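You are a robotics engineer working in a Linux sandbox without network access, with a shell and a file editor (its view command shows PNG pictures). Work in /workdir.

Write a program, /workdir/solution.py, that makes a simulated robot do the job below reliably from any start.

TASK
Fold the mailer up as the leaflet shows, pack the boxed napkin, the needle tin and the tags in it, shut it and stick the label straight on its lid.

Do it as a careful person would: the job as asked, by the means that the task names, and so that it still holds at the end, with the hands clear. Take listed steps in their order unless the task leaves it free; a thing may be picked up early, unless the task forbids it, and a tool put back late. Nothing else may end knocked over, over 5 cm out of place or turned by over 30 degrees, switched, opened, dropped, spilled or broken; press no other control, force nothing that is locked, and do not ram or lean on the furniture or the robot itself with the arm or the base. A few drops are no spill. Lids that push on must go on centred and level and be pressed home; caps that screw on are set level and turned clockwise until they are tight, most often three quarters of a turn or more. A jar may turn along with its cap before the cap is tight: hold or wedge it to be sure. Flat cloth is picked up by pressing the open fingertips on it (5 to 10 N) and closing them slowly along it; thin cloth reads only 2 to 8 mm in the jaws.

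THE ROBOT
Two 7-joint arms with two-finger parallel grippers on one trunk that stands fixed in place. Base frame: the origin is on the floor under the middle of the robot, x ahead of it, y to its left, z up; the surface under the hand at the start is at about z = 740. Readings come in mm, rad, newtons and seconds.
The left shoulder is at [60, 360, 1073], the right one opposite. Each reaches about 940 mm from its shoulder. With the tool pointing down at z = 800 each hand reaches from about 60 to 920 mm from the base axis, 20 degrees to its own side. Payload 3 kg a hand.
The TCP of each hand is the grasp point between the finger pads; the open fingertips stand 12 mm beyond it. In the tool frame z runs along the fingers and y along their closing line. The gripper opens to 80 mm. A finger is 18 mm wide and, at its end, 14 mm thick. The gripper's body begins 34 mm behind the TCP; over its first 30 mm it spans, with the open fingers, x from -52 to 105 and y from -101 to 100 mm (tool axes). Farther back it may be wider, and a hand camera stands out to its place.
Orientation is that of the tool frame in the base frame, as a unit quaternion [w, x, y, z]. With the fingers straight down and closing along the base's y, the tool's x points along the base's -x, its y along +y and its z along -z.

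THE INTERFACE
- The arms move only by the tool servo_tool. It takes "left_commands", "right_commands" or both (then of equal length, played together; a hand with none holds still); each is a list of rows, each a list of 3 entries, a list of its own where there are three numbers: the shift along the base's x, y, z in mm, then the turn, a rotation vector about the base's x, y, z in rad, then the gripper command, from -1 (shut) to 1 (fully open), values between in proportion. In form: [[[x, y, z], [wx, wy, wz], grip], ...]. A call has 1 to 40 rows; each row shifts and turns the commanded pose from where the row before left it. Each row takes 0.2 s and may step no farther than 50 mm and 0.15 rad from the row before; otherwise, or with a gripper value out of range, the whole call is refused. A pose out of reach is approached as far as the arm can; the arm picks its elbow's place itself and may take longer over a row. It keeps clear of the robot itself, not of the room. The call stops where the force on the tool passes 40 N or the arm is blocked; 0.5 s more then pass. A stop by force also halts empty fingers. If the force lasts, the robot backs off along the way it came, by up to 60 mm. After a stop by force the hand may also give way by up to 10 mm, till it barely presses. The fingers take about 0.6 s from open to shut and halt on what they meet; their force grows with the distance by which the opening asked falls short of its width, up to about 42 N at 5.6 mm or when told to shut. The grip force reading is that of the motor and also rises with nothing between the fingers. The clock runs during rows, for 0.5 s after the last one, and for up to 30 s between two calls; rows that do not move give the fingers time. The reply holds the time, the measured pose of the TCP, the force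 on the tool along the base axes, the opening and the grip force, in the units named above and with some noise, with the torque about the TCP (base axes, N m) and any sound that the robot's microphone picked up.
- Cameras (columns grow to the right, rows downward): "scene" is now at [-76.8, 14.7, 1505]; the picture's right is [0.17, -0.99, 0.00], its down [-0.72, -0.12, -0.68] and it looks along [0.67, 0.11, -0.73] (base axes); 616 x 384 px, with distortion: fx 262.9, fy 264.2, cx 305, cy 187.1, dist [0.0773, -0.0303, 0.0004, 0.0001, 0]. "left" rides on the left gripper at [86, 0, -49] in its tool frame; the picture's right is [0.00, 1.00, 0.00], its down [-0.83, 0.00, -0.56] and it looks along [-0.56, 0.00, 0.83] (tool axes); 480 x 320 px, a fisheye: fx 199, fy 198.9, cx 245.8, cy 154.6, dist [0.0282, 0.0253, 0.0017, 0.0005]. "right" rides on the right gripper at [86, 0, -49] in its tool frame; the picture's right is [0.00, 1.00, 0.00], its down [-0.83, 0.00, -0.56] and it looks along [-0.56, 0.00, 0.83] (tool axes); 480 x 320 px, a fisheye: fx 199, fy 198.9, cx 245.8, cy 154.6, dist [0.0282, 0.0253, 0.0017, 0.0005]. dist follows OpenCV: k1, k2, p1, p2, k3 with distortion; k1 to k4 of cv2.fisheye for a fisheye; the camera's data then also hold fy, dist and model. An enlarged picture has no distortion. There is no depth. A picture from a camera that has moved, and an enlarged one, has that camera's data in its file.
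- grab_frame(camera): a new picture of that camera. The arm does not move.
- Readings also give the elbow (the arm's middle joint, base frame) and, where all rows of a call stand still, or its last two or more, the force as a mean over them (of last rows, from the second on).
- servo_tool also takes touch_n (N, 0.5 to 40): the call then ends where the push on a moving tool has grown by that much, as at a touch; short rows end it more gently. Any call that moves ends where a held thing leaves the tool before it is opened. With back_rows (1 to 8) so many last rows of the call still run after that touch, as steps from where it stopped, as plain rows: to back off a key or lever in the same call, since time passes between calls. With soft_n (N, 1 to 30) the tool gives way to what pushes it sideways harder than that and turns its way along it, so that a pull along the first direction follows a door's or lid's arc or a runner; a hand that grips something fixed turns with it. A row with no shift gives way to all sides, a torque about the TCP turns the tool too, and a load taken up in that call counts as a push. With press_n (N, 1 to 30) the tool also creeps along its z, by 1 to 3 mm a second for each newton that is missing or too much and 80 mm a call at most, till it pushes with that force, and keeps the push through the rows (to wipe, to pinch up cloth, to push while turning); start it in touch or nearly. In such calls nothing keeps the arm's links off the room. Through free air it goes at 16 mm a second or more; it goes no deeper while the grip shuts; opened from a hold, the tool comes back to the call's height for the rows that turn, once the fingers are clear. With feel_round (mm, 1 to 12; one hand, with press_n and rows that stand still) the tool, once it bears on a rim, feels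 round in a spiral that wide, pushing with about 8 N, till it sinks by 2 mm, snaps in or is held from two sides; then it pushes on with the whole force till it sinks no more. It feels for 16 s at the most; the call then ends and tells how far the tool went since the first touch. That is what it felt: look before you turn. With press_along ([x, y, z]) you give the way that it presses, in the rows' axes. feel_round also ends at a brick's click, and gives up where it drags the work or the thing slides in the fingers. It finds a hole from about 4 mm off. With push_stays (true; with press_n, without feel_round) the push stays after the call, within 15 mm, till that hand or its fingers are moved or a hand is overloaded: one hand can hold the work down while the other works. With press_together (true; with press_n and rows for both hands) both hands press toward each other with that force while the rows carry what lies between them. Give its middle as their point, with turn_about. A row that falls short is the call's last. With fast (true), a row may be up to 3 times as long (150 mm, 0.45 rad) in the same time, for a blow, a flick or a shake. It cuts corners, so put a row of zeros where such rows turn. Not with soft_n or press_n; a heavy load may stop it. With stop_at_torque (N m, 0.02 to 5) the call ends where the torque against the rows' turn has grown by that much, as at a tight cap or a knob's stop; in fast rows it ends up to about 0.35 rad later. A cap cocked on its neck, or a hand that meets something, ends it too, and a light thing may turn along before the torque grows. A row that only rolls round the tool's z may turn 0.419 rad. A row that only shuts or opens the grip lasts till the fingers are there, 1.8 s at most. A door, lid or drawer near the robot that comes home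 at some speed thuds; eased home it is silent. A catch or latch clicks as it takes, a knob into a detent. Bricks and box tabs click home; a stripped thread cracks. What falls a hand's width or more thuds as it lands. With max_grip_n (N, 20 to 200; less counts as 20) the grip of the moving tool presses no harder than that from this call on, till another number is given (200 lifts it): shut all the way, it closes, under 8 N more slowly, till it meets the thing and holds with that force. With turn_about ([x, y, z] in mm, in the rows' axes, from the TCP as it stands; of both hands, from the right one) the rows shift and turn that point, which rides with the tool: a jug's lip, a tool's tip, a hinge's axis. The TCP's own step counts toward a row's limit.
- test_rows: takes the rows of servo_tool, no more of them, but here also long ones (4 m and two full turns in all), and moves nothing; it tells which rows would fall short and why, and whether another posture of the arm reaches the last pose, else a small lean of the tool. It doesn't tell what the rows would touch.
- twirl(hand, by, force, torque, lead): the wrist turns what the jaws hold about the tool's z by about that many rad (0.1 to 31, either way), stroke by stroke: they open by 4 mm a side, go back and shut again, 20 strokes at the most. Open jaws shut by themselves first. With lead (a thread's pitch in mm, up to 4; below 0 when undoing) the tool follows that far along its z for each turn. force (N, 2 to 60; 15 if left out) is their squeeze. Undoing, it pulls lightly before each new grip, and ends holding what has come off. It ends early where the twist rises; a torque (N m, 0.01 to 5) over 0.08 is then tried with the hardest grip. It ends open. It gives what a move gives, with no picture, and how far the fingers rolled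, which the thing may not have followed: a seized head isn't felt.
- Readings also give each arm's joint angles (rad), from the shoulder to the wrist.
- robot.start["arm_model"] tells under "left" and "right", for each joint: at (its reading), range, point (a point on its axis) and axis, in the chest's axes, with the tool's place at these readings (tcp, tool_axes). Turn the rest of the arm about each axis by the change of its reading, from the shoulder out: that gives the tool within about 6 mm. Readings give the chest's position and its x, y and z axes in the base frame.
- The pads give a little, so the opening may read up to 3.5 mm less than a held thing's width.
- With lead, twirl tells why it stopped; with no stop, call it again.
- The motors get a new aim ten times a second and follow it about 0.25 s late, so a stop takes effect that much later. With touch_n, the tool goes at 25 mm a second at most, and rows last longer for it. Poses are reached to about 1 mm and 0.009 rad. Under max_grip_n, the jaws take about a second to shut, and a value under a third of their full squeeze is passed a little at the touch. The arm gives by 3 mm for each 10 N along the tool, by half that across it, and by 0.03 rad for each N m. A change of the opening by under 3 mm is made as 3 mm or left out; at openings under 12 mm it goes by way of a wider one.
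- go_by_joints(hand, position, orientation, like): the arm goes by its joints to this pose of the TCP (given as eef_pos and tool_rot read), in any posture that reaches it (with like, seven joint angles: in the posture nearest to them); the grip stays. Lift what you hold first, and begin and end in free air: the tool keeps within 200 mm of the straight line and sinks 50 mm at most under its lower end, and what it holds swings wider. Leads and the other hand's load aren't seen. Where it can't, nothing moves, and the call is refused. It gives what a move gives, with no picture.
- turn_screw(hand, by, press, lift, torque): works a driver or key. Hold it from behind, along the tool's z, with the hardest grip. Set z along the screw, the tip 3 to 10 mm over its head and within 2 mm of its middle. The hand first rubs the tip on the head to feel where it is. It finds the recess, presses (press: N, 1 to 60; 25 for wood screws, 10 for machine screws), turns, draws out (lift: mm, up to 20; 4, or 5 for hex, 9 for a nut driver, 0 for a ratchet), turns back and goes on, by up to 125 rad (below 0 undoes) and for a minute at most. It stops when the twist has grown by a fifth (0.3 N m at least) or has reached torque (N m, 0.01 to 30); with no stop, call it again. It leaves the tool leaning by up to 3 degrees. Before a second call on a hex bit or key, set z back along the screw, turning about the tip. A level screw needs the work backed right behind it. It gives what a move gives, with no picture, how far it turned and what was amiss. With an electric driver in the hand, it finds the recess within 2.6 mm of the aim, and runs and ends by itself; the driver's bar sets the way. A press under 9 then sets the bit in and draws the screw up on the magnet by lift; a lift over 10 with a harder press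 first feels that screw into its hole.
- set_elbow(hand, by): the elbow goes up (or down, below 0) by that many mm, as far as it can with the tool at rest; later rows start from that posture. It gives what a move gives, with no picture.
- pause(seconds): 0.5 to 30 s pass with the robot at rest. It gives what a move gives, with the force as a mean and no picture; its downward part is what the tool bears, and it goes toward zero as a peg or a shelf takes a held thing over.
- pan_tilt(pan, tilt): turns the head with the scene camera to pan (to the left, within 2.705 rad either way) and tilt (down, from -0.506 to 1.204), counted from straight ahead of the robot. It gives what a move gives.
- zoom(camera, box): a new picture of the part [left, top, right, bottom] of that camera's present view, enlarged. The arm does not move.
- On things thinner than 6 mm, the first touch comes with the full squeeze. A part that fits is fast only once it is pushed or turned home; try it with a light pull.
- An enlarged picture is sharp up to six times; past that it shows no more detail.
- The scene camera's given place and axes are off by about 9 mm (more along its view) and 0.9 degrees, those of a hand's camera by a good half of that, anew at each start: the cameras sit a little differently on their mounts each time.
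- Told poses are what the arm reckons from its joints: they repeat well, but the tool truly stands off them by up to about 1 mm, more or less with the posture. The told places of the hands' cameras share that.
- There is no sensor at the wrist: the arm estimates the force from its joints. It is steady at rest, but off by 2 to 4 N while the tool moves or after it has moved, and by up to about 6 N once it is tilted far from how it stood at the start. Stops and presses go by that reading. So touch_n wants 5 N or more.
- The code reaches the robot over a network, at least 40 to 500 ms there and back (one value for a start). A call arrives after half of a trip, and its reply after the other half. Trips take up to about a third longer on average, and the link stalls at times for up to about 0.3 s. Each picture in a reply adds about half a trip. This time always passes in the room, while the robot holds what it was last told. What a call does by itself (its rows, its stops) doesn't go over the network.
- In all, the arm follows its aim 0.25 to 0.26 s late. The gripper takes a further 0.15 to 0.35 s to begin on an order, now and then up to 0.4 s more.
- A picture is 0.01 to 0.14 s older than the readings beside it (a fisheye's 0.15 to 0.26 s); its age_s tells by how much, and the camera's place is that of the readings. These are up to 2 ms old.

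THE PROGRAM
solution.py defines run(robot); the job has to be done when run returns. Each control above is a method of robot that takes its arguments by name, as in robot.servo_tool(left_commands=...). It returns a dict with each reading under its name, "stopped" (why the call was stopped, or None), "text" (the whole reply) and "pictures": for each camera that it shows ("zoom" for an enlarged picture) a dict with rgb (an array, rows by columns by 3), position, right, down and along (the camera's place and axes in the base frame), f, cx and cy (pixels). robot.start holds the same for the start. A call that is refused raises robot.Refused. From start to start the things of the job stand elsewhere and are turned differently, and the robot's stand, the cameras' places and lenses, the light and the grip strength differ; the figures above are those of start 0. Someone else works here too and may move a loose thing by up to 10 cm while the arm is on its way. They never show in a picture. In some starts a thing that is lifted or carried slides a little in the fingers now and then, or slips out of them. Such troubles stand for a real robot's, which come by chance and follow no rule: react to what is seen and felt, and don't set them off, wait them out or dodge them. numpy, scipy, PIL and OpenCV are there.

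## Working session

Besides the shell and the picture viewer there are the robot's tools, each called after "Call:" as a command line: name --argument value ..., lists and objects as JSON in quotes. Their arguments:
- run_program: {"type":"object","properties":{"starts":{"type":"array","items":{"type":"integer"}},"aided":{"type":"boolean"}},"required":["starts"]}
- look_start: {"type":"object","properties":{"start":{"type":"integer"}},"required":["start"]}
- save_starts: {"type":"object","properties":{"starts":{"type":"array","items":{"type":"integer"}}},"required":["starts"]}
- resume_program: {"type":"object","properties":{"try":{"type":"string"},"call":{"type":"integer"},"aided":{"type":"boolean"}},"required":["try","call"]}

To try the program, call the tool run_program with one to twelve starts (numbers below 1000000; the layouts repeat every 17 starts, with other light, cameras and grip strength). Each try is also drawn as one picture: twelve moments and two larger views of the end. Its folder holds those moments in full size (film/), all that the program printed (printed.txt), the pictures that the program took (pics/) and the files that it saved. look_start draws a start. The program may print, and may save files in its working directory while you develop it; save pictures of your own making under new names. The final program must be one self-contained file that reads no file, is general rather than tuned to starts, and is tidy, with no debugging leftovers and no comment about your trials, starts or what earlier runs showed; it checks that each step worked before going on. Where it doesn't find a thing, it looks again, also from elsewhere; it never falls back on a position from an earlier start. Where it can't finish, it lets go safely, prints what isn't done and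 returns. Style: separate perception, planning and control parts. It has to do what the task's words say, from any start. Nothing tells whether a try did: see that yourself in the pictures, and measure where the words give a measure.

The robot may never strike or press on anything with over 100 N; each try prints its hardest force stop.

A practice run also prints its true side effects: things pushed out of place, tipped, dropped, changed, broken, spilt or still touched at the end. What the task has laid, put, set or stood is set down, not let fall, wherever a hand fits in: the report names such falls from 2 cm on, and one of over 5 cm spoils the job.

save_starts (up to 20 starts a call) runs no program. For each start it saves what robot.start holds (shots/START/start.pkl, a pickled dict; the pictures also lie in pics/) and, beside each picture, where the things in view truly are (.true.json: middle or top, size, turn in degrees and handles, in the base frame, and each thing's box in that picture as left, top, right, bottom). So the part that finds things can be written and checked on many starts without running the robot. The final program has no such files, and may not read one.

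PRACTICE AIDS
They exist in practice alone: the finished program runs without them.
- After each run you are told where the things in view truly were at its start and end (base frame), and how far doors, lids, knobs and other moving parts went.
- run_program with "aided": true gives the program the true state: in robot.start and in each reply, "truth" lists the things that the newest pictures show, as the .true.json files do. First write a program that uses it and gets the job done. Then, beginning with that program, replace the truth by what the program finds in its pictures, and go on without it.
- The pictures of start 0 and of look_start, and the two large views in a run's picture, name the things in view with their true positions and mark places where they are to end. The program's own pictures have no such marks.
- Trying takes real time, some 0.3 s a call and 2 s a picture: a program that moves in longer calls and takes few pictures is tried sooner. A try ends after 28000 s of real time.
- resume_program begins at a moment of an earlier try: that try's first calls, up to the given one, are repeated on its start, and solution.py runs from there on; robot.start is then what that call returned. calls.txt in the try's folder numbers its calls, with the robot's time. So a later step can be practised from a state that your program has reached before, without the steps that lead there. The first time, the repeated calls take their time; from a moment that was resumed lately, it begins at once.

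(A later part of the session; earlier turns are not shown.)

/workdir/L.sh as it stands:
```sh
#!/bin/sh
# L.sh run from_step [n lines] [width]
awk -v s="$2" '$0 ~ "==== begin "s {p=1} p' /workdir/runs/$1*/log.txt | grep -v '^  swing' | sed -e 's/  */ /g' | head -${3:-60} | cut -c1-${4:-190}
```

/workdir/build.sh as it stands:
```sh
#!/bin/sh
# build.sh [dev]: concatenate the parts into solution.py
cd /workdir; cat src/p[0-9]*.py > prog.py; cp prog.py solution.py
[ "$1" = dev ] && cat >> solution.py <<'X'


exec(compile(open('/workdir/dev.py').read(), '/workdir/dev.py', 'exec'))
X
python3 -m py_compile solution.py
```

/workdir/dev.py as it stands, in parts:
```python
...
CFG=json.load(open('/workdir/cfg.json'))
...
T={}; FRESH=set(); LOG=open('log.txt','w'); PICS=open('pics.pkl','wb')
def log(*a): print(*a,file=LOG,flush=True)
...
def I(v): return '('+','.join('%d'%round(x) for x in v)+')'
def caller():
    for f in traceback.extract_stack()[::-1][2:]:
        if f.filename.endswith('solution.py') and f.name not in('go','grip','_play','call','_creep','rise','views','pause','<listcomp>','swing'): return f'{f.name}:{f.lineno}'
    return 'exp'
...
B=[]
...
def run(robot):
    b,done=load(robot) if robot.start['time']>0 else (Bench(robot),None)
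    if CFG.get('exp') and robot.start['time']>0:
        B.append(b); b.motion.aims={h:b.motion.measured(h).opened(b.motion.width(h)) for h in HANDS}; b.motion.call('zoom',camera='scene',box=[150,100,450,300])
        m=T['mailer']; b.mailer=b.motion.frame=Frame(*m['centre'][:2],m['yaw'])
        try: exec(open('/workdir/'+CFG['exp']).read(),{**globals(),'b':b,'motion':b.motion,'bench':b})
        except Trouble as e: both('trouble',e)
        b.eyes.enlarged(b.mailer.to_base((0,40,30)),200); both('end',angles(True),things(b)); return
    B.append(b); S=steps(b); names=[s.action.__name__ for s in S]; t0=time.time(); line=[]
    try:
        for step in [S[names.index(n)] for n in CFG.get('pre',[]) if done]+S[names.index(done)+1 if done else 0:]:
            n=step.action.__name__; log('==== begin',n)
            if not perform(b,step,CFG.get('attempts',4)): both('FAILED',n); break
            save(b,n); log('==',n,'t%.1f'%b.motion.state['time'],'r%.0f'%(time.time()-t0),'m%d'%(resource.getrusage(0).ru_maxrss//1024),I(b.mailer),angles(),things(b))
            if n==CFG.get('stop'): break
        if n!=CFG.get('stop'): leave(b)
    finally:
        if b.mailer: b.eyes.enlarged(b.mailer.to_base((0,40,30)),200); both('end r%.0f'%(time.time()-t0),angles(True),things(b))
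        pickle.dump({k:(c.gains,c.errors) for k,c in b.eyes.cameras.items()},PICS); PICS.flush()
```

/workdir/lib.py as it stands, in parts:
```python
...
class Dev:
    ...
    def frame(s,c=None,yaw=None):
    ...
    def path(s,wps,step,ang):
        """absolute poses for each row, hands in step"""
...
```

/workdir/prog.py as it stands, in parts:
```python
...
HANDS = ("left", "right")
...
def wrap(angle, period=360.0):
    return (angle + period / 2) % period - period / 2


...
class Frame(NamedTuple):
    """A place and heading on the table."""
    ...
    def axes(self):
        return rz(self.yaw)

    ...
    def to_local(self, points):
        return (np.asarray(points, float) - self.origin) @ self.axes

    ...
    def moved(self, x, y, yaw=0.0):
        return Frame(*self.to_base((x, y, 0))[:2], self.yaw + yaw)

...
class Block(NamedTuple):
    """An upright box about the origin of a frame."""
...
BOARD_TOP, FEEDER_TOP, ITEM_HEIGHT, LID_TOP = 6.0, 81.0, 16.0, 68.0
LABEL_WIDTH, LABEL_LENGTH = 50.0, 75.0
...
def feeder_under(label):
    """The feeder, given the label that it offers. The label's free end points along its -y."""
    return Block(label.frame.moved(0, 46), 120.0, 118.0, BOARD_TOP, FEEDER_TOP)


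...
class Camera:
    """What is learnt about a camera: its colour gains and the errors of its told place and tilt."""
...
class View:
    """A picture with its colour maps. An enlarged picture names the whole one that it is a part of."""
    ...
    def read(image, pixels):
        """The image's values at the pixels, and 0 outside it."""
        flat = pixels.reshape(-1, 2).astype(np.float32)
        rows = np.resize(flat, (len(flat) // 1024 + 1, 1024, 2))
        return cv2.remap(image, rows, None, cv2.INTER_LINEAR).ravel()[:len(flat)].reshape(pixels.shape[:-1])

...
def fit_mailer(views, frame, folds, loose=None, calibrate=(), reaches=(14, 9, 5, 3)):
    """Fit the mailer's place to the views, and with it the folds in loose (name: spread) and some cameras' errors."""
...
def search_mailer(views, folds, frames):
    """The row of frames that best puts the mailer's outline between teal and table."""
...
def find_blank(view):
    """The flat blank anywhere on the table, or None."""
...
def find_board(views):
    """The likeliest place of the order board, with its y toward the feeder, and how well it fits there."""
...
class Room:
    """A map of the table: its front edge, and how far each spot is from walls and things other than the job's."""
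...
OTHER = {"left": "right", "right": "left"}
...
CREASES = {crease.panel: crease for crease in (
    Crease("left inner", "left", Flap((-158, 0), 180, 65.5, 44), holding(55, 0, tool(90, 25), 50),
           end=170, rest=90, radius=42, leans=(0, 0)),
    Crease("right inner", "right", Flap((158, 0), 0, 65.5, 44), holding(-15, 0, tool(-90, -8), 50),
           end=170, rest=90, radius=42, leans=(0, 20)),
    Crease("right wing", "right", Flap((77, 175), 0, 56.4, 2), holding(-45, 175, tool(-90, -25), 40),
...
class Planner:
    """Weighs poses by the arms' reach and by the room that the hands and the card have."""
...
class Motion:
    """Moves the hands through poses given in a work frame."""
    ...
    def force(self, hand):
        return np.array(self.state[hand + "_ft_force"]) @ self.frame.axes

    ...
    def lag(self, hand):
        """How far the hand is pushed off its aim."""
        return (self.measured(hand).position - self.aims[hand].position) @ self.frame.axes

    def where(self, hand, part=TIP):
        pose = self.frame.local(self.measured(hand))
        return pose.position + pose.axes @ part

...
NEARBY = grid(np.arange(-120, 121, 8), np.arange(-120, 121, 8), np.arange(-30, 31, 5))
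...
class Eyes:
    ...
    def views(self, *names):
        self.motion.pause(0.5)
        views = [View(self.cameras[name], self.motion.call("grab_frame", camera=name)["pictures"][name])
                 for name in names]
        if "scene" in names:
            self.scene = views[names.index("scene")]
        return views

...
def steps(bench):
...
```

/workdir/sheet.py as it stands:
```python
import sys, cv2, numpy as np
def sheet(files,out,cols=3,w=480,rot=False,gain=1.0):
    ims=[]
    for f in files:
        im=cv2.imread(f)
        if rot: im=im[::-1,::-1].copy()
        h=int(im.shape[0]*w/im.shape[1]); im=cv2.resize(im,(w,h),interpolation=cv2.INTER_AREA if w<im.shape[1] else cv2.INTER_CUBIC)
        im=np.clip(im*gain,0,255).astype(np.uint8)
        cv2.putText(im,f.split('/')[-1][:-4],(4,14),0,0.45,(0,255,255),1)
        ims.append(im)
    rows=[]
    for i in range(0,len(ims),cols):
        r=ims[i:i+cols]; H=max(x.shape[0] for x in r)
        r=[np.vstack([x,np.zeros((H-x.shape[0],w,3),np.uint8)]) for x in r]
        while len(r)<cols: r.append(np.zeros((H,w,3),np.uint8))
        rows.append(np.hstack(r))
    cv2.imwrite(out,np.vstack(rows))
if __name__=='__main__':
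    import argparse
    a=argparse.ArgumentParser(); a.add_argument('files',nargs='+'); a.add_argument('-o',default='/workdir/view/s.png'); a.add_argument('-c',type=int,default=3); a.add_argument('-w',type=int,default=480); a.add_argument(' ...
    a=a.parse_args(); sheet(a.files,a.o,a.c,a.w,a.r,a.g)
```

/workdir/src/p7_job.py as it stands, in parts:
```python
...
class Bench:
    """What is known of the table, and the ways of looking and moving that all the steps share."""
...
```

```bash
cd /workdir && P=runs/111_start69/pics; python3 sheet.py $P/747_right.png $P/752_left.png $P/778_zoom.png $P/782_left.png $P/799_left.png $P/821_zoom.png $P/825_left.png $P/864_zoom.png $P/906_zoom.png -w 520 -c 3 -g 1.6; sed -n 270,310p src/p4_moves.py; ./L.sh 110_start52 lid 40 200
```

```text
    def regaining(self):
        """Straddling a wall that has been rolled in before and has sprung back."""
        return [self.outer_finger(*way) for way in ((200, 120, 62, 35), (200, 38, 62, 35), (91, 45, 62, 35),
                                                    (91, 42, 56, 18), (90, 29, 45, 2))]

    def squeezing(self):
        return [self.outer_finger(90, 29, width, 2) for width in (45, 40, 35, 30, 25, 20, 15, 15)]


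def round_lid(angle, radius, edge, lean=0.0):
    """The back (1) or front (-1) edge of the shut fingertips about the lid's hinge. Angle 0 is straight back."""
    return touching((0, 51.5 + radius * cos(angle), 66.5 + radius * sin(angle)), tool(-90, 0, lean), 0.0,
                    (0, FINGER_THICK * edge, TIP[2]))


def beside_wing(hand, lid, gap):
    """The edge of the shut fingertips at a gap from the outer face of an upright wing."""
    side = SIDES[hand]
    point = (side * (78.5 + gap), 51.5, 66.5) + rx(90 + lid) @ (0, 60, 42)
    return touching(point, tool(side * 90, side * 22), 0.0, (-FINGER_HALF, 0, TIP[2]))


def on_lid(z):
    """The hand's flank on the lid's front, with the fingers before the box."""
    return touching((0, -56, z), tool(-90, 0, -2), 0.0, (0, 25, -34))


LID_LIFTING = [round_lid(angle, radius, -1) for angle, radius in ((16, 150), (18, 125), (23, 106))]
LID_FOLDING = [round_lid(angle, np.interp(angle, (23, 90, 140), (106, 104, 103)), np.interp(angle, (75, 125), (-1, 1)))
               for angle in np.linspace(23, 160, 22)[1:]]
LID_RETURN = [round_lid(angle, 105, 1) for angle in (150, 135, 120, 105)] + [round_lid(105, 150, 1)]
LID_TUCKING = [round_lid(angle, radius, 1, lean) for angle, radius, lean in (
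    (112, 150, 0), (116, 120, 0), (122, 100, 0), (128, 90, 0), (140, 90, 0), (150, 90, 0), (160, 90, -5),
    (170, 90, -10), (177, 91, -10), (178, 106, -6))]
WALL_HOLD = touching((89.7, 0, 68), tool(90, 35), 66.0, (-1, 0, TIP[2]))


class Grip(NamedTuple):
    """A way to take an item, in its own frame: where along it, the hand's spin, and its lean about the closing line."""

==== begin lid
 hover:1615 t1266 l at(0,210,175) lag(0,0,0) F(-2,-4,0) w0 r at(90,0,188) lag(0,0,0) F(-3,2,-1) w66 | L-86 T66 lw98 rw95 napkin(1,1,11)y-1.0 le tin(-1,3,27)y0.0 tags(0,0,43)y0.0
 SEE see:1682 2 (487,209,-88) sup 249 mis 0.10 err[-1.3 -1.9] yaw0.4 rw97/95 lw96/98 T67/66 L-88/-86
 approach:1623 t1270 l at(0,209,143) lag(0,0,0) F(-3,0,0) w0 r at(90,0,103) lag(0,0,0) F(-3,4,-1) w66 | L-86 T66 rw95 napkin(2,0,11)y-1.0 le tin(0,2,27)y0.0 tags(1,-1,43)y0.0
 SEE see:1682 2 (486,208,-88) sup 216 mis 0.05 err[-2.3 -0.9] yaw-0.1 rw99/95 T70/66 L-86/-86
 approach:1625 t1273 l at(0,210,118) lag(0,0,0) F(-2,-3,0) w0 r at(91,0,78) lag(0,0,0) F(-2,3,-1) w66 | L-86 T66 rw95 napkin(1,0,11)y-1.0 le tin(-1,2,27)y0.0 tags(0,-1,43)y0.0
 bear_down:1787 t1274 r at(91,0,71) lag(0,0,0) F(-3,2,-1) w66 | L-86 T66 rw95 napkin(1,0,11)y-1.0 le tin(-1,2,27)y0.0 tags(0,-1,43)y0.0
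 bear_down:1789 t1276 r at(92,-1,64) lag(0,1,3) F(-1,2,5) w66 | L-86 T66 rw95 napkin(1,0,11)y-1.0 le tin(-1,2,27)y0.0 tags(0,-1,43)y0.0
 bear_down:1792 t1278 r at(92,-1,64) lag(-1,2,8) F(-3,3,15) w66 | L-86 T66 rw95 napkin(1,0,12)y-1.0 le tin(-1,2,28)y0.0 tags(0,-1,44)y0.0
 lid:2293 t1282 l at(0,163,109) lag(0,0,1) F(-3,0,-1) w0 | L-87 T92 lw98 rw95 napkin(1,0,11)y-1.0 le tin(-1,2,27)y0.0 tags(0,-1,43)y0.0
 lid:2294 t1291 l at(0,-60,104) lag(0,0,2) F(-4,-1,1) w0 | L65 T78 lw98 rw95 napkin(1,0,11)y0.0 le tin(-1,2,27)y0.0 tags(0,-1,43)y0.0
 lid:2296 t1295 l at(0,-2,213) lag(0,0,1) F(-3,-2,0) w0 | L10 T68 rw95 napkin(1,0,11)y0.0 le tin(-1,2,27)y0.0 tags(0,-1,43)y0.0
 lid:2300 t1309 l at(-1,-69,69) lag(-1,0,1) F(-2,-1,0) w0 | L66 T104 lw98 rw95 napkin(1,1,11)y0.0 le tin(-1,3,27)y0.0 tags(0,0,43)y0.0
 lid:2301 t1314 l at(0,-80,26) lag(0,-1,0) F(-4,-1,2) w0 | L87 T92 rw95 napkin(1,1,11)y0.0 le tin(-1,3,27)y0.0 tags(0,0,43)y0.0
 lid:2302 t1316 l at(0,-79,19) lag(0,1,3) F(-3,-2,7) w0 | L91 T89 rw95 napkin(1,1,11)y0.0 le tin(-1,3,27)y0.0 tags(0,0,43)y0.0
 lid:2304 t1323 l at(-1,-79,36) lag(-1,0,0) F(-2,-2,1) w0 | L91 T89 rw95 napkin(1,1,11)y0.0 le tin(-1,3,27)y0.0 tags(0,0,43)y0.0
 lid:2305 t1325 l at(-1,-80,111) lag(-1,-1,0) F(-4,-1,-2) w0 | L91 T89 rw95 napkin(1,1,11)y0.0 le tin(-1,3,27)y0.0 tags(0,0,43)y0.0
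 hover:1602 t1327 l at(-1,-80,176) lag(-1,0,0) F(-2,-1,-2) w0 r at(93,-2,188) lag(0,0,0) F(-2,4,0) w66 | L91 T89 rw95 napkin(1,1,11)y0.0 le tin(-1,3,27)y0.0 tags(0,0,43)y0.0
 hover:1608 t1328 l at(-81,-77,176) lag(-1,0,0) F(-2,-1,-1) w0 r at(173,-5,188) lag(-1,0,0) F(-2,3,-1) w66 | L91 T89 lw98 napkin(1,1,11)y0.0 le tin(-1,3,27)y0.0 tags(0,0,43)y0.0
 hover:1615 t1337 l at(-90,30,260) lag(0,0,0) F(-1,0,0) w0 | L91 T89 lw98 napkin(1,1,11)y0.0 le tin(-1,3,27)y0.0 tags(0,0,43)y0.0
 SEE reassess:1762 2 (487,209,-89) sup 284 mis 0.07 err[-0.8 -0.7] yaw0.4 
 LIKE reassess:1764 lid [90] true 91 {'90': 0, '65': -1017, '40': -2772, '10': -6274, '-30': -13413, '-88': -17027}
 SEE reassess:1762 2 (487,209,-89) sup 284 mis 0.07 err[-0.8 -0.7] yaw0.4 
 LIKE reassess:1764 lid [90] true 91 {'90': 0, '65': -1013, '40': -2768, '10': -6270, '-30': -13408, '-88': -17027}
 LIKE confirm:1751 lid [90] true 91 {'90': 0, '40': -1652, '10': -1351, '-30': -5499, '-88': -8858}
== lid t1342.5 r1590 m171 (487,209,-89) L91 T89 lw98 napkin(2,1,11)y0.0 le tin(0,3,27)y0.0 tags(1,0,43)y0.0
==== begin lay_label
 hover:1615 t1349 r at(532,-125,250) lag(0,0,0) F(3,2,0) w80 | rw95 napkin(2,1,11)y0.0 le tin(0,3,27)y0.0 tags(1,0,43)y0.0
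 FIND _spot:1708 label (593,-125,-54) score 0.95 err[-1.4 0.3] yaw0.4 z81 0.0s
 FIND _spot:1709 label (593,-125,-54) score 0.95 err[-1.1 0.1] yaw0.4 z81 0.0s
 FIND _spot:1710 label (593,-125,-54) score 0.95 err[-1.1 0.1] yaw0.4 z81 0.0s
 hover:1615 t1355 r at(0,0,175) lag(0,0,0) F(-1,4,0) w36 | L91 rw95 napkin(2,1,11)y0.0 le tin(0,3,27)y0.0 tags(1,0,43)y0.0
 FIND still_there:1736 label (592,-125,-54) score 0.95 err[-0.7 0.4] yaw0.4 z81 0.0s
 _take_label:2327 t1358 r at(1,0,219) lag(0,0,-1) F(-1,4,-1) w36 | rw95 napkin(2,1,11)y0.0 le tin(0,3,27)y0.0 tags(1,0,43)y0.0
 _take_label:2329 t1364 r at(1,-59,81) lag(0,0,-1) F(1,4,0) w36 | rw95 napkin(2,1,11)y0.0 le tin(0,3,27)y0.0 tags(1,0,43)y0.0
 _take_label:2330 t1366 r at(2,-24,81) lag(1,0,0) F(1,3,0) w36 | rw95 napkin(2,1,11)y0.0 le tin(0,3,27)y0.0 tags(1,0,43)y0.0
 _take_label:2331 t1369 r at(2,-22,89) lag(0,2,5) F(-1,5,12) w0 | rw95 napkin(2,1,11)y0.0 le tin(0,3,27)y0.0 tags(1,0,43)y0.0
 _take_label:2334 t1371 r at(3,-20,102) lag(1,0,0) F(0,3,-2) w0 | rw95 napkin(2,1,11)y0.0 le tin(0,3,27)y0.0 tags(1,0,43)y0.0
 _take_label:2335 t1374 r at(3,-14,148) lag(1,0,0) F(0,4,0) w0 | rw95 napkin(2,1,11)y0.0 le tin(0,3,27)y0.0 tags(1,0,43)y0.0
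 _take_label:2336 t1376 r at(3,-14,207) lag(1,0,0) F(0,3,-1) w0 | rw95 napkin(2,1,11)y0.0 le tin(0,3,27)y0.0 tags(1,0,43)y0.0
```

View /workdir/view/s.png

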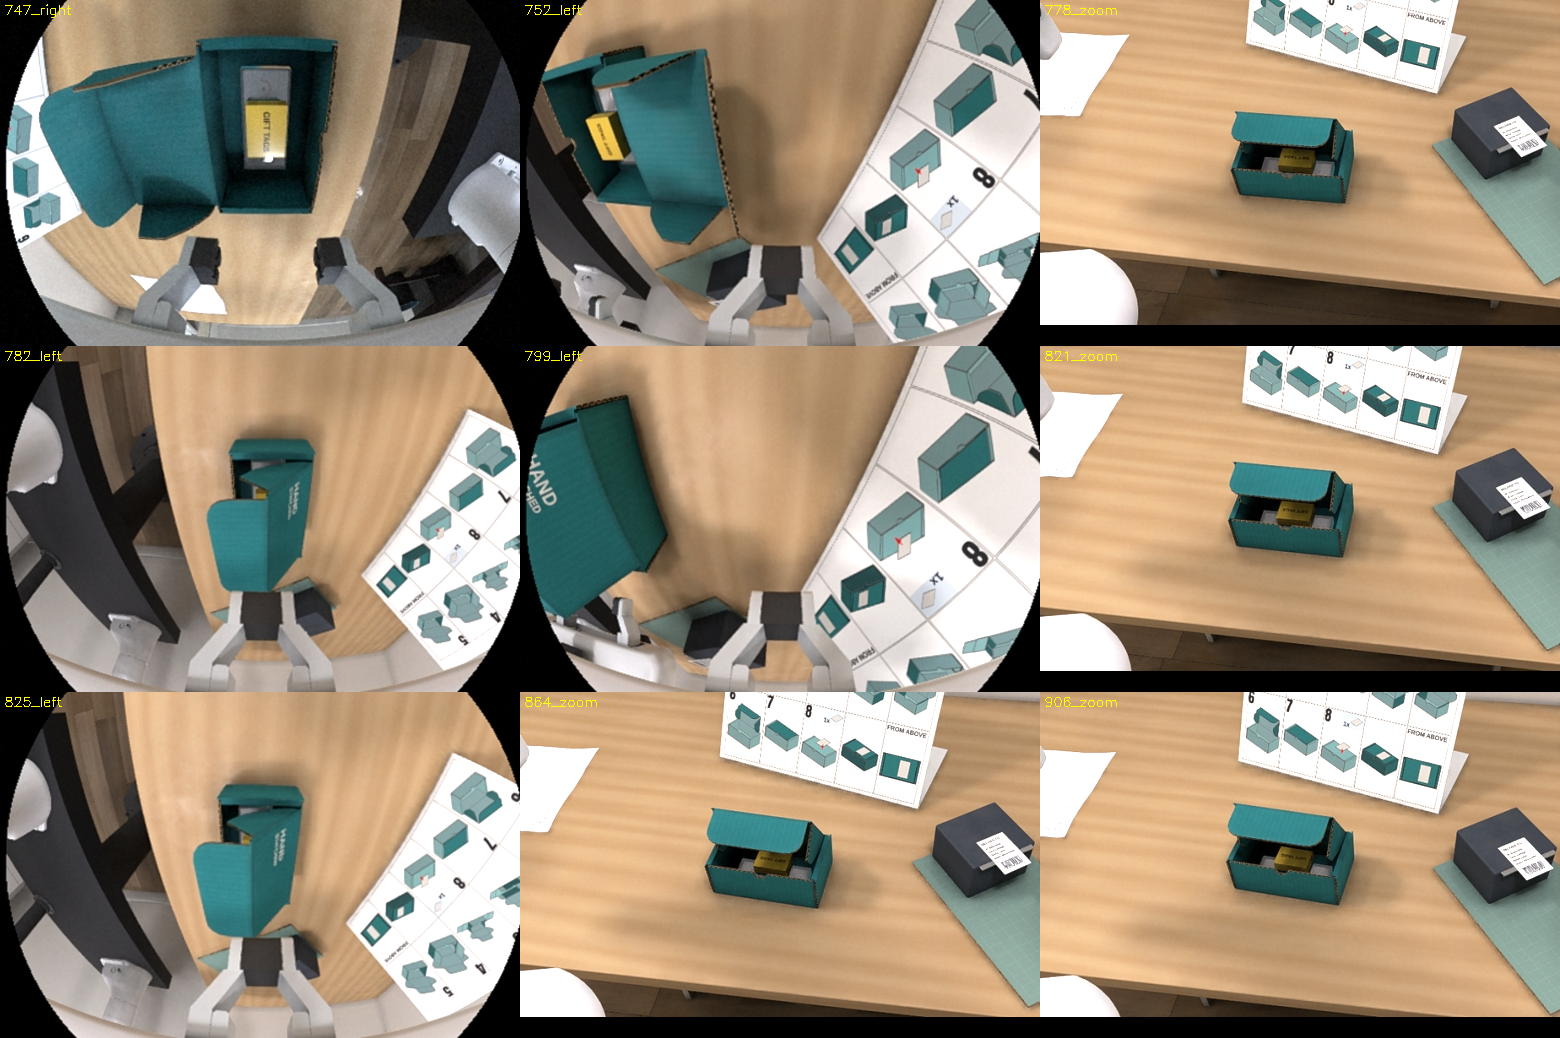

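```bash
cd /workdir && ls runs/111_start69/pics/*.png | xargs -n1 basename | head -16 | tr '\n' ' '; cat runs/111_start69/pics/799_left.json | head -50 | tr -d '\n '; echo; cat x3.py | head -50
```

```text
000_left.png 000_right.png 000_scene.png 004_scene.png 005_zoom.png 010_left.png 015_left.png 019_left.png 025_right.png 030_right.png 035_right.png 036_zoom.png 042_left.png 044_right.png 047_left.png 048_right.png {"position":[737.2,324.7,944.5],"right":[0.9998,0.0207,0.0],"down":[0.0171,-0.8285,0.5598],"along":[0.0116,-0.5597,-0.8287],"f":199.0,"cx":245.8,"cy":154.6,"fy":198.9,"dist":[0.0282,0.0253,0.0017,0.0005],"model":"fisheye","age_s":0.183}
import os; os.environ['OMP_NUM_THREADS']='1'
from prog import *
import prog
import glob,json,PIL.Image as Im,sys,time,builtins
from off import truth
def load(f):
    p=json.load(open(f)); p['rgb']=np.array(Im.open(f[:-5]+'.png').convert('RGB')); return p
def top(views,bf):
    got=[]
    def mx(*a,**k):
        if 'key' in k: got.extend(a[0])
        return builtins.max(*a,**k)
    prog.max=mx
    b,s=find_board(views); del prog.max
    wrong=[o[1] for o in got if o[0].frame.offset(b.frame)>100]
    return 's%.2f wrong%.2f d%.0f yaw%.0f'%(s,builtins.max(wrong),np.hypot(b.frame.x-bf.x,b.frame.y-bf.y),wrap(b.frame.yaw-bf.yaw)),b
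def one(d):
    n=int(d.split('start')[1])
    fs=sorted(glob.glob(d+'/pics/*.json'))
    if len(fs)<12 or open(d+'/log.txt').readline().startswith('state'): return
    kinds=[f.split('_')[-1][:-5] for f in fs[3:12]]
    if kinds!=['scene','zoom','left','left','left','right','right','right','zoom']: return d+' other order'
    cams={k:Camera(load(d+f'/pics/000_{k}.json')) for k in ('scene','left','right')}
    scene=View(cams['scene'],load(fs[3])); views=[View(cams['scene'],load(fs[4]),scene)]+[View(cams[k],load(f)) for k,f in zip(kinds[2:8],fs[5:11])]
    T=truth(n%17); b=next((T[k] for k in ('order board','label','label feeder') if k in T),None)
    bf=Frame(*b['centre'][:2],b['yaw']).moved(0,{'order board':0,'label':-50,'label feeder':-96}[b['name']])
    blank=find_blank(scene); a,_=top([scene],bf)
    rough = fit_mailer(views[1:4], blank, {}, reaches=(60, 40, 25))
    seen = fit_mailer(views, rough.frame, {}, calibrate=cams.values(), reaches=(55, 25, 14, 8, 5, 3, 3))
    t=time.time(); c,board=top([scene,views[-1]],bf); t=time.time()-t
    close=[View(cams['scene'],load(fs[11]),scene),views[-1]]
    its=[]
    for name,size in ITEMS.items():
        anywhere = Block(board.frame.moved(0, -80), *size, BOARD_TOP, BOARD_TOP + ITEM_HEIGHT)
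        blk,sc=find_block(close, name, anywhere, span=150, turns=90)
        its.append('%.2f(%d,%d)'%(sc,*bf.to_local(blk.frame.origin)[:2]))
    return f'{d[5:]} {a} || {c} {t:.1f}s '+' '.join(its)
if __name__=='__main__':
    from multiprocessing import Pool
    ds=[d for d in sorted(glob.glob('runs/*_start*')) if int(d[5:8])>=85]
    for r in Pool(4).imap(one,ds):
        if r: print(r,flush=True)xargs: basename: terminated by signal 13
```

```bash
cd /workdir && cat > x4.py <<'E'
import os; os.environ['OMP_NUM_THREADS']='1'
from prog import *
import glob,json,PIL.Image as Im,sys
np.set_printoptions(precision=1,suppress=True,linewidth=200)
def load(f):
    p=json.load(open(f)); p['rgb']=np.array(Im.open(f[:-5]+'.png').convert('RGB')); return p
def calib(d):
    fs=sorted(glob.glob(d+'/pics/*.json'),key=lambda f:int(os.path.basename(f).split('_')[0]))
    kinds=[f.split('_')[-1][:-5] for f in fs[3:12]]
    cams={k:Camera(load(d+f'/pics/000_{k}.json')) for k in ('scene','left','right')}
    scene=View(cams['scene'],load(fs[3])); views=[View(cams['scene'],load(fs[4]),scene)]+[View(cams[k],load(f)) for k,f in zip(kinds[2:8],fs[5:11])]
    blank=find_blank(scene)
    rough = fit_mailer(views[1:4], blank, {}, reaches=(60, 40, 25))
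    seen = fit_mailer(views, rough.frame, {}, calibrate=cams.values(), reaches=(55, 25, 14, 8, 5, 3, 3))
    def V(name):
        k=name.split('_')[1]; p=load(f'{d}/pics/{name}.json')
        return View(cams['scene'],p,scene) if k=='zoom' else View(cams[k],p)
    return cams,seen,V
BOX={k:89.5 for k in ['front','back']+[f'{h} {p}' for h in HANDS for p in ('outer','top','inner','front ear','back ear')]}
if __name__=='__main__':
    cams,seen,V=calib('runs/111_start69'); print(seen, {k:c.errors for k,c in cams.items()})
    loose={k:7. for k in ('lid','tuck','left wing','right wing')}
    fr=Frame(586,246,-95)
    for names,lid in ((('747_right',),-88),(('752_left','753_right'),-88),(('756_left','757_right'),-88),(('778_zoom','782_left'),35),(('795_left','796_right'),35),(('799_left','800_right'),35),(('821_zoom','825_left'),35),(('837_left','838_right'),35),(('841_left','842_right'),35),(('864_zoom','868_left'),35),(('880_left','881_right'),35),(('884_left','885_right'),35),(('906_zoom','910_left'),35)):
        folds={**BOX,'lid':lid,'tuck':66,'left wing':97,'right wing':95}
        vs=[V(n) for n in names]
        f=search_mailer(vs,folds,fr+NEARBY)
        s=fit_mailer(vs,f,folds,loose); s=fit_mailer(vs,s.frame,folds,loose)
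        pos=[v.place for v in vs]
        print(names,np.array(s.frame),s.support,round(s.misfit,2),{k:round(s.folds[k]) for k in loose},pos, [round(float(np.degrees(np.arctan2(v.axes[0][1],v.axes[0][0]))),1) for v in vs])
E
python3 x4.py
```

```text
Sighting(frame=Frame(x=np.float64(528.085396850315), y=np.float64(366.8695526376875), yaw=np.float64(-148.79656922903354)), folds={}, support=np.int64(1345), misfit=np.float64(0.0044411547002220575)) {'scene': array([ 2.4, -2.1, -5.2, -0. , -0.5, -0.4]), 'left': array([ 2. , -4.5,  3.1, -0.8,  0.1, -0.5]), 'right': array([-0.7, -2.9, -1.3, -0.5,  0.4, -0.2])}
('747_right',) [494.1 233.2 -88.9] 136 0.01 {'lid': -88, 'tuck': 69, 'left wing': 98, 'right wing': 95} [array([492.8, 146.4, 975.6])] [-179.3]
('752_left', '753_right') [492.5 234.2 -89.2] 243 0.11 {'lid': -88, 'tuck': 67, 'left wing': 98, 'right wing': 97} [array([699.3, 321.9, 975.6]), array([494.7,  36.4, 928.3])] [0.8, -179.1]
('756_left', '757_right') [490.9 232.7 -88.8] 236 0.02 {'lid': -87, 'tuck': 65, 'left wing': 96, 'right wing': 99} [array([700.4, 322. , 944.1]), array([495.3,  37. , 843.1])] [0.8, -179.1]
('778_zoom', '782_left') [530.1 237.7 -88.9] 330 0.02 {'lid': 36, 'tuck': 56, 'left wing': 99, 'right wing': 91} [array([ -81.9,    9.6, 1497.1]), array([ 518.6,  409.1, 1061.4])] [-83.4, 0.9]
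('795_left', '796_right') [529.2 236.7 -89. ] 240 0.09 {'lid': 35, 'tuck': 52, 'left wing': 107, 'right wing': 101} [array([737.9, 327.2, 976.2]), array([535.1,  40.7, 928.1])] [1.2, -178.7]
('799_left', '800_right') [530.  235.6 -88.7] 167 0.13 {'lid': 39, 'tuck': 52, 'left wing': 97, 'right wing': 99} [array([737.2, 324.7, 944.5]), array([532.1,  39.5, 842.9])] [1.2, -179.1]
('821_zoom', '825_left') [551.4 240.7 -90.7] 332 0.02 {'lid': 36, 'tuck': 60, 'left wing': 92, 'right wing': 91} [array([ -81.7,    9.6, 1497.2]), array([ 555.6,  412.1, 1061.3])] [-83.4, 1.2]
('837_left', '838_right') [550.6 239.8 -90.5] 244 0.09 {'lid': 36, 'tuck': 58, 'left wing': 92, 'right wing': 100} [array([762.1, 323.5, 976.8]), array([550.4,  43.4, 927.8])] [-0.4, 179.4]
('841_left', '842_right') [551.1 238.2 -90.3] 165 0.2 {'lid': 41, 'tuck': 66, 'left wing': 97, 'right wing': 99} [array([760.7, 322.8, 944.3]), array([549.2,  42.3, 842.7])] [-0.4, 179.4]
('864_zoom', '868_left') [565.5 244.8 -94.1] 345 0.02 {'lid': 36, 'tuck': 68, 'left wing': 92, 'right wing': 92} [array([ -81.8,    9.6, 1497.1]), array([ 582.6,  414. , 1061.4])] [-83.4, -0.7]
('880_left', '881_right') [564.3 243.9 -94. ] 251 0.09 {'lid': 35, 'tuck': 70, 'left wing': 93, 'right wing': 101} [array([780.3, 314.9, 976.6]), array([552.4,  47.5, 928.1])] [-3.9, 176.0]
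('884_left', '885_right') [564.8 242.2 -93.9] 165 0.2 {'lid': 41, 'tuck': 66, 'left wing': 97, 'right wing': 108} [array([779.1, 314.8, 944.4]), array([551.1,  47. , 842.2])] [-4.0, 176.0]
('906_zoom', '910_left') [586.1 245.3 -94.9] 341 0.01 {'lid': 36, 'tuck': 62, 'left wing': 99, 'right wing': 92} [array([ -81.8,    9.6, 1497.1]), array([ 606.5,  415.8, 1061.3])] [-83.4, -3.6]
```

```bash
cd /workdir && cat >> dev.py <<'E'

_load=load
def load(robot):
    if not CFG.get('from'): return _load(robot)
    import glob, PIL.Image as Im
    d=CFG['from']; n=int(d.split('start')[1])
    def pic(f):
        p=json.load(open(f)); p['rgb']=np.array(Im.open(f[:-5]+'.png').convert('RGB')); return p
    fs=sorted(glob.glob(d+'/pics/*.json'),key=lambda f:int(os.path.basename(f).split('_')[0]))
    kinds=[f.split('_')[-1][:-5] for f in fs[3:12]]
    robot.start['pictures']={k:pic(d+f'/pics/000_{k}.json') for k in ('scene','left','right')}
    robot.start.setdefault('arm_model',pickle.load(open('/workdir/shots/0/start.pkl','rb'))['arm_model'])
    b=Bench(robot); cams=b.eyes.cameras
    scene=b.eyes.scene=View(cams['scene'],pic(fs[3])); views=[View(cams['scene'],pic(fs[4]),scene)]+[View(cams[k],pic(f)) for k,f in zip(kinds[2:8],fs[5:11])]
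    rough=fit_mailer(views[1:4],find_blank(scene),{},reaches=(60,40,25))
    seen=fit_mailer(views,rough.frame,{},calibrate=cams.values(),reaches=(55,25,14,8,5,3,3))
    board,_=find_board([scene,views[-1]])
    b.planner=Planner(b.motion.arms,Room(scene,[scene,*views],seen.frame,board),b.things)
    label=Block(board.frame.moved(0,50),LABEL_WIDTH,LABEL_LENGTH,FEEDER_TOP,FEEDER_TOP)
    b.things.update({'board':board,'label':label,'feeder':feeder_under(label)})
    b.mailer=b.motion.frame=Frame(*CFG['mailer'])
    L=['front','back']+[f'{h} {p}' for h in HANDS for p in ('outer','top','inner','front ear','back ear')]; b.folds.update(dict.fromkeys(L,89.5)); b.fixed.update(L)
    b.folds.update({'lid':-88,'tuck':CREASES['tuck'].rest,'left wing':90,'right wing':CREASES['right wing'].rest})
    return b,CFG['done']
_things=things
def things(b):
    out=_things(b)
    if 'mailer' in T and b.mailer: out=' M%s%.1f%s%s'%(I(b.mailer.to_local(T['mailer']['centre'])),wrap(T['mailer']['yaw']-b.mailer.yaw),' tilt%.0f'%T['mailer']['tilt'] if T['mailer'].get('tilt',0)>1 else '','' if 'mailer' in FRESH else 'old')+out
    return out
E
python3 - <<'E'
import re
s=open('/workdir/dev.py').read()
s=s.replace("    B.append(b); S=steps(b);","    B.append(b); S=steps(b)\n    if done and CFG.get('from'): S[-1].action.__self__.wings_catch=False\n    pass;")
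open('/workdir/dev.py','w').write(s)
E
grep -n "pass;" -B2 dev.py; echo '{"from":"/workdir/runs/111_start69","mailer":[494,233.2,-88.9],"done":"tags","stop":"lid","attempts":2}' > cfg.json; ./build.sh dev
```

```text
92-    B.append(b); S=steps(b)
93-    if done and CFG.get('from'): S[-1].action.__self__.wings_catch=False
94:    pass; names=[s.action.__name__ for s in S]; t0=time.time(); line=[]
```

Call:
resume_program --try "111_start69" --call 689 --aided true

```text
start 69: the program ran to its end; ended at 1296 s after 77 calls; force stops 1, the hardest at 40 N; side effects: none; picture: runs/112_start69/film.png
truly, at the start (base frame, mm): mailer middle [528.0, 368.0, 741.0], turned -149.0 degrees; boxed napkin middle [515.0, -180.0, 754.0], turned -52.0 degrees; mailer inside top [530.0, 364.0, 743.0], turned -149.0 degrees; needle tin middle [422.0, -188.0, 754.0], turned -59.0 degrees; tags middle [478.0, -266.0, 754.0], turned -50.0 degrees; label middle [592.0, -124.0, 821.0], turned -54.0 degrees; label feeder middle [629.0, -98.0, 783.0], turned -54.0 degrees; order board middle [551.0, -154.0, 743.0], turned -54.0 degrees; mailer back wall middle [571.0, 295.0, 741.0], turned to -0.0 degrees (shut 90.0, open 0.0); mailer lid middle [614.0, 225.0, 741.0], turned to -0.0 degrees (shut 90.0, open 0.0); mailer left back ear middle [663.0, 353.0, 741.0], turned to 0.0 degrees (shut 90.0, open 0.0); mailer left lid wing middle [700.0, 278.0, 741.0], turned to 0.0 degrees (shut 90.0, open 0.0); mailer left outer wall middle [631.0, 430.0, 741.0], turned to -0.0 degrees (shut 90.0, open 0.0); mailer tuck flap middle [655.0, 158.0, 741.0], turned to -0.0 degrees (shut 90.0, open 0.0); mailer right back ear middle [479.0, 241.0, 741.0], turned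 to 0.0 degrees (shut 90.0, open 0.0); mailer right lid wing middle [528.0, 173.0, 741.0], turned to 0.0 degrees (shut 90.0, open 0.0)
truly, at the end (base frame, mm): mailer middle [535.0, 243.0, 741.0], turned -92.0 degrees; boxed napkin middle [530.0, 244.0, 751.0], turned 89.0 degrees; mailer inside top [539.0, 243.0, 743.0], turned -92.0 degrees; needle tin middle [532.0, 240.0, 767.0], turned 89.0 degrees; tags middle [531.0, 241.0, 783.0], turned 89.0 degrees; label middle [592.0, -124.0, 821.0], turned -54.0 degrees; mailer tuck flap middle [500.0, 244.0, 882.0], turned to 68.2 degrees (shut 90.0, open 0.0); mailer left lid wing middle [540.0, 317.0, 834.0], turned to 98.1 degrees (shut 90.0, open 0.0); mailer lid middle [557.0, 243.0, 848.0], turned to 33.4 degrees (shut 90.0, open 0.0); mailer left wall top middle [537.0, 328.0, 807.0], turned to 89.8 degrees (shut 90.0, open 0.0); mailer left inner wall middle [537.0, 325.0, 775.0], turned to 89.5 degrees (shut 90.0, open 0.0); mailer left outer wall middle [538.0, 332.0, 774.0], turned to 89.6 degrees (shut 90.0, open 0.0); mailer right lid wing middle [535.0, 168.0, 834.0], turned to 93.6 degrees (shut 90.0, open 0.0); mailer back wall middle [586.0, 242.0, 774.0], turned to 91.0 degrees (shut 90.0, open 0.0); mailer front wall middle [484.0, 245.0, 774.0], turned to 90.6 degrees (shut 90.0, open 0.0); mailer right wall top middle [532.0, 158.0, 807.0], turned to 88.2 degrees (shut 90.0, open 0.0)
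truly, parts that move: mailer back wall turns from 90 (shut) to 0 (open) degrees: -0 at the start, -0.1 to 153.1 on the way, 91 at the end; mailer lid turns from 90 (shut) to 0 (open) degrees: -0 at the start, -140 to 86.7 on the way, 33.4 at the end; mailer left back ear turns from 90 (shut) to 0 (open) degrees: 0 at the start, -47.5 to 153.6 on the way, 89.5 at the end; mailer left lid wing turns from 90 (shut) to 0 (open) degrees: 0 at the start, 0 to 170.1 on the way, 98.1 at the end; mailer left outer wall turns from 90 (shut) to 0 (open) degrees: -0 at the start, -4.1 to 90.5 on the way, 89.6 at the end; mailer tuck flap turns from 90 (shut) to 0 (open) degrees: -0 at the start, -0 to 115 on the way, 68.2 at the end; mailer right back ear turns from 90 (shut) to 0 (open) degrees: 0 at the start, -25.3 to 152.5 on the way, 89.5 at the end; mailer right lid wing turns from 90 (shut) to 0 (open) degrees: 0 at the start, 0 to 172 on the way, 93.6 at the end
Trying to shut the lid: the lid has not stayed shut.
Trying to shut the lid: the lid has not stayed shut.
FAILED lid
end r317 F90.6 B91.0 L33 T68 lo90 lt90 li90 lfe90 lbe90 lw98 ro90 rt88 ri91 rfe90 rbe90 rw94  M(-1,0,1)-0.3 napkin(-2,-5,11)y1.0 le tin(2,-3,27)y1.0 tags(1,-4,43)y1.0
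```

```bash
cd /workdir; cut -c1-215 runs/112_start69/log.txt | sed 's/ napkin.*//' | head -70
```

```text
  SEE find_blank:482 1 (530,359,-149) sup 218 mis 0.00  
  SEE exp 3 (528,366,-149) sup 541 mis 0.01  
  SEE exp 7 (528,367,-149) sup 1345 mis 0.00  
  FIND find_board:552 board (635,37,-177) score 0.07  0.0s
  FIND find_board:552 board (575,32,-162) score 0.04  0.0s
  FIND find_board:552 board (573,-110,-96) score 0.10  0.0s
  FIND find_board:552 board (548,-157,-63) score 0.19  0.0s
  FIND find_board:552 board (553,-155,-54) score 0.63  0.0s
  FIND find_board:552 board (562,-149,-35) score 0.12  0.0s
  FIND find_board:552 board (614,-174,-9) score 0.10  0.0s
  FIND find_board:552 board (644,-170,36) score 0.23  0.0s
  FIND find_board:552 board (644,-170,36) score 0.23  0.0s
  FIND find_board:552 board (653,-122,64) score 0.10  0.0s
  FIND find_board:552 board (725,-32,126) score 0.13  0.0s
  FIND find_board:552 board (606,51,171) score 0.07  0.0s
==== begin lid
  swing hover:1613 r t1137 (496,56,938) [ 0.   0.3  0.7  2.2  0.8  0.4 -1.6]
  swing hover:1613 l t1140 (704,317,927) [ 0.   0.4  0.1  1.8 -0.   0.9 -1.5]
  hover:1615             t1142 l at(-1,210,175) lag(0,0,0) F(-1,2,0) w0 r at(90,0,188) lag(0,0,-1) F(1,3,2) w66 | L-86 T66 lw98 rw94 M(-3,-3,1)-0.1
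  SEE see:1682 2 (493,234,-89) sup 246 mis 0.10 err[-1.9 -1.9] yaw0.2 L-88/-86 T68/66 lw93/98 rw98/94
  approach:1623          t1145 l at(0,210,143) lag(0,0,0) F(-2,0,-1) w0 r at(91,1,102) lag(0,1,0) F(-1,2,3) w66 | L-86 T66 rw94 M(-2,-2,1)0.2
  SEE see:1682 2 (491,233,-89) sup 229 mis 0.04 err[-3.2  0.3] yaw-0.3 L-88/-86 T65/66 rw98/94
  approach:1625          t1148 l at(0,210,118) lag(0,0,0) F(-1,1,-2) w0 r at(90,0,77) lag(0,0,0) F(1,2,4) w66 | L-86 T66 rw94 M(-2,-1,1)0.0
  bear_down:1787         t1149 r at(91,0,71) lag(0,0,1) F(0,1,4) w66 | L-86 T66 rw94 M(-2,-1,1)0.0
  bear_down:1789         t1151 r at(92,0,63) lag(0,1,2) F(-1,3,7) w66 | L-86 T66 rw94 M(-2,-1,1)0.0
  bear_down:1792         t1152 r at(94,-1,62) lag(0,2,7) F(-1,2,16) w66 | L-86 T66 rw94 M(-2,-1,1)0.0
  lid:2295               t1156 l at(1,163,108) lag(1,0,0) F(-1,3,1) w0 | L-88 T94 lw98 rw94 M(-2,-1,1)0.0
  lid:2296               t1166 l at(1,-60,103) lag(1,-1,1) F(-2,1,2) w0 | L63 T76 lw98 rw94 M(-2,-1,1)0.0
  lid:2298               t1169 l at(1,-2,212) lag(1,-1,1) F(0,0,0) w0 | L10 T68 rw94 M(-2,-1,1)0.0
  lid:2302               t1184 l at(-1,-70,70) lag(-1,-1,1) F(-1,1,1) w0 | L55 T68 lw98 rw94 M(-5,28,1)0.0
  lid:2303               t1188 l at(-1,-79,26) lag(-1,0,1) F(-2,2,3) w0 | L84 T60 rw94 M(-6,35,1)1.0
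  lid:2304               t1190 l at(0,-78,22) lag(-1,1,6) F(-4,-2,12) w0 | L86 T46 rw94 M(-6,35,1)1.0
  lid:2306               t1196 l at(0,-80,37) lag(0,-1,1) F(-1,2,0) w0 | L79 T55 rw94 M(-5,36,1)1.0
  lid:2307               t1198 l at(0,-80,111) lag(0,-1,0) F(-2,1,-2) w0 | L33 T55 rw94 M(-5,37,1)1.0
  hover:1602             t1200 l at(-1,-80,176) lag(-1,-1,0) F(-1,1,-1) w0 r at(94,-2,188) lag(1,0,0) F(0,1,2) w66 | L33 T55 lw98 rw94 M(-5,37,1)1.0
  hover:1608             t1201 l at(-81,-79,175) lag(-1,-1,0) F(0,0,0) w0 r at(173,-4,189) lag(0,0,1) F(-2,2,3) w66 | L33 T55 lw98 rw94 M(-5,37,1)1.0
  swing hover:1613 r t1204 (440,-330,1032) [ 0.1 -0.5  0.   2.7  0.   1.   0.1]
  swing hover:1613 l t1206 (420,560,1032) [-0.5 -0.4  0.   2.6  0.   0.9 -0.5]
  swing hover:1613 l t1209 (520,324,1012) [ 0.1 -0.2  0.   2.4 -0.   0.9 -1.5]
  hover:1615             t1209 l at(-90,30,260) lag(0,0,0) F(-2,2,0) w0 | L33 T55 lw98 rw94 M(-5,37,1)1.0
  SEE reassess:1762 2 (528,239,-88) sup 161 mis 0.46 err[-0.4  1.3] yaw0.3 
  LIKE reassess:1764 lid [40] true 33 {'90': -3911, '65': -2508, '40': 0, '10': -5273, '-30': -15922, '-88': -17265}
  SEE reassess:1762 2 (528,238,-88) sup 243 mis 0.22 err[-0.6  0.8] yaw-0.2 
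  LIKE reassess:1764 lid [40] true 33 {'90': -3896, '65': -2514, '40': 0, '10': -5414, '-30': -16024, '-88': -17357}
  TROUBLE ('the lid has not stayed shut',) ['perform:2449', 'lid:2311'] F90.8 B91.1 L33 T55 lo90 lt91 li88 lfe90 lbe90 lw98 ro90 rt88 ri91 rfe90 rbe90 rw94
  withdraw:1806          t1212 l at(-90,30,260) lag(0,0,0) F(-2,2,0) w0 r at(562,-62,280) lag(0,0,0) F(1,1,0) w66 | L33 T55 lw98 rw94 M(-1,1,1)-0.2
  swing hover:1613 l t1215 (420,560,1032) [-0.5 -0.4 -0.   2.6 -0.   0.9 -0.5]
  swing hover:1613 l t1217 (555,329,1012) [ 0.  -0.1  0.   2.3  0.   0.9 -1.5]
  hover:1615             t1218 l at(-90,30,260) lag(0,0,0) F(0,1,-1) w0 | L33 T55 lw98 rw94 M(-1,1,1)-0.2
  SEE reassess:1762 2 (529,238,-88) sup 254 mis 0.25 err[-0.9  0.4] yaw0.2 
  LIKE reassess:1764 lid [40] true 33 {'90': -4090, '65': -2746, '40': 0, '10': -5116, '-30': -15857, '-88': -18275}
  SEE reassess:1762 2 (529,238,-88) sup 254 mis 0.25 err[-0.9  0.4] yaw0.2 
  LIKE reassess:1764 lid [40] true 33 {'90': -4088, '65': -2745, '40': 0, '10': -5117, '-30': -15861, '-88': -18281}
  swing hover:1613 l t1222 (738,325,927) [ 0.   0.5  0.   1.7 -0.   0.9 -1.5]
  swing hover:1613 r t1225 (532,61,938) [ 0.1  0.4  0.6  2.1  0.7  0.4 -1.6]
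  hover:1615             t1226 l at(-1,210,174) lag(-1,0,0) F(-1,0,0) w0 r at(91,0,188) lag(0,0,-1) F(0,1,2) w66 | L33 T55 rw94 M(-1,0,1)0.2
  SEE see:1682 2 (527,238,-88) sup 245 mis 0.09 err[-1.4  1.6] yaw0.2 L35/33 T53/55 rw94/94
  approach:1623          t1228 l at(0,210,143) lag(0,0,0) F(-1,2,0) w0 r at(90,0,103) lag(-1,0,1) F(0,2,3) w66 | L33 T55 rw94 M(-1,2,1)0.2
  SEE see:1682 2 (528,236,-88) sup 163 mis 0.23 err[-3.4  1.2] yaw-0.0 L42/33 T67/55 rw91/94
  SEE see:1685 3 (528,238,-88) sup 319 mis 0.06 err[-1.2  0.9] yaw0.2 L36/33 T50/55 rw103/94
  approach:1625          t1232 l at(0,210,118) lag(0,0,1) F(-1,1,0) w0 r at(90,-1,78) lag(0,-1,0) F(1,2,3) w66 | L33 T55 rw94 M(-1,1,1)0.2
  bear_down:1787         t1232 r at(90,0,70) lag(0,0,0) F(0,2,3) w66 | L33 T55 rw94 M(-1,1,1)0.2
  bear_down:1789         t1234 r at(92,-1,64) lag(0,0,3) F(0,4,8) w66 | L33 T55 rw94 M(-2,1,1)0.2
  bear_down:1792         t1236 r at(93,-1,63) lag(-1,2,8) F(0,5,18) w66 | L33 T55 rw94 M(-2,1,2)0.2
  lid:2295               t1240 l at(0,163,108) lag(0,0,0) F(1,3,1) w0 | L33 T55 rw94 M(-2,1,2)0.2
  lid:2296               t1250 l at(0,-59,103) lag(0,0,1) F(-1,1,2) w0 | L67 T62 lw98 rw94 M(-2,0,1)0.2
  lid:2298               t1253 l at(0,-2,212) lag(0,-1,1) F(-2,1,0) w0 | L30 T65 rw94 M(-2,0,1)0.2
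  lid:2302               t1267 l at(-1,-69,70) lag(-1,0,1) F(-1,1,1) w0 | L77 T62 lw98 rw94 M(-3,8,1)-3.8
  lid:2303               t1271 l at(0,-80,29) lag(0,-1,4) F(-2,-4,9) w0 | L84 T68 rw94 M(-3,8,1)-3.8
  lid:2304               t1274 l at(0,-79,27) lag(0,0,11) F(-3,-10,28) w0 | L84 T68 rw94 M(-3,8,1)-3.8
```

```bash
cd /workdir
cat >> dev.py <<'E'
_go2=Motion.go
def go(self,moves,*a,**k):
    if CFG.get('fine') and caller().split(':')[0] in CFG['fine'] and len(moves)==1:
        (h,p),=moves.items()
        if isinstance(p,list) and 4<len(p)<14:
            for q in p:
                _go2(self,{h:q},*a,**k); o=OTHER[h]; log(f"      other at{I(self.where(o))} lag{I(self.lag(o))} F{I(self.force(o))}")
            return
    _go2(self,moves,*a,**k)
    if CFG.get('fine') and len(moves)==1: o=OTHER[next(iter(moves))]; log(f"      other at{I(self.where(o))} lag{I(self.lag(o))} F{I(self.force(o))}")
Motion.go=go
E
echo '{"from":"/workdir/runs/111_start69","mailer":[494,233.2,-88.9],"done":"tags","stop":"lid","attempts":1,"fine":["lid"]}' > cfg.json
```

```text
(no output)
```

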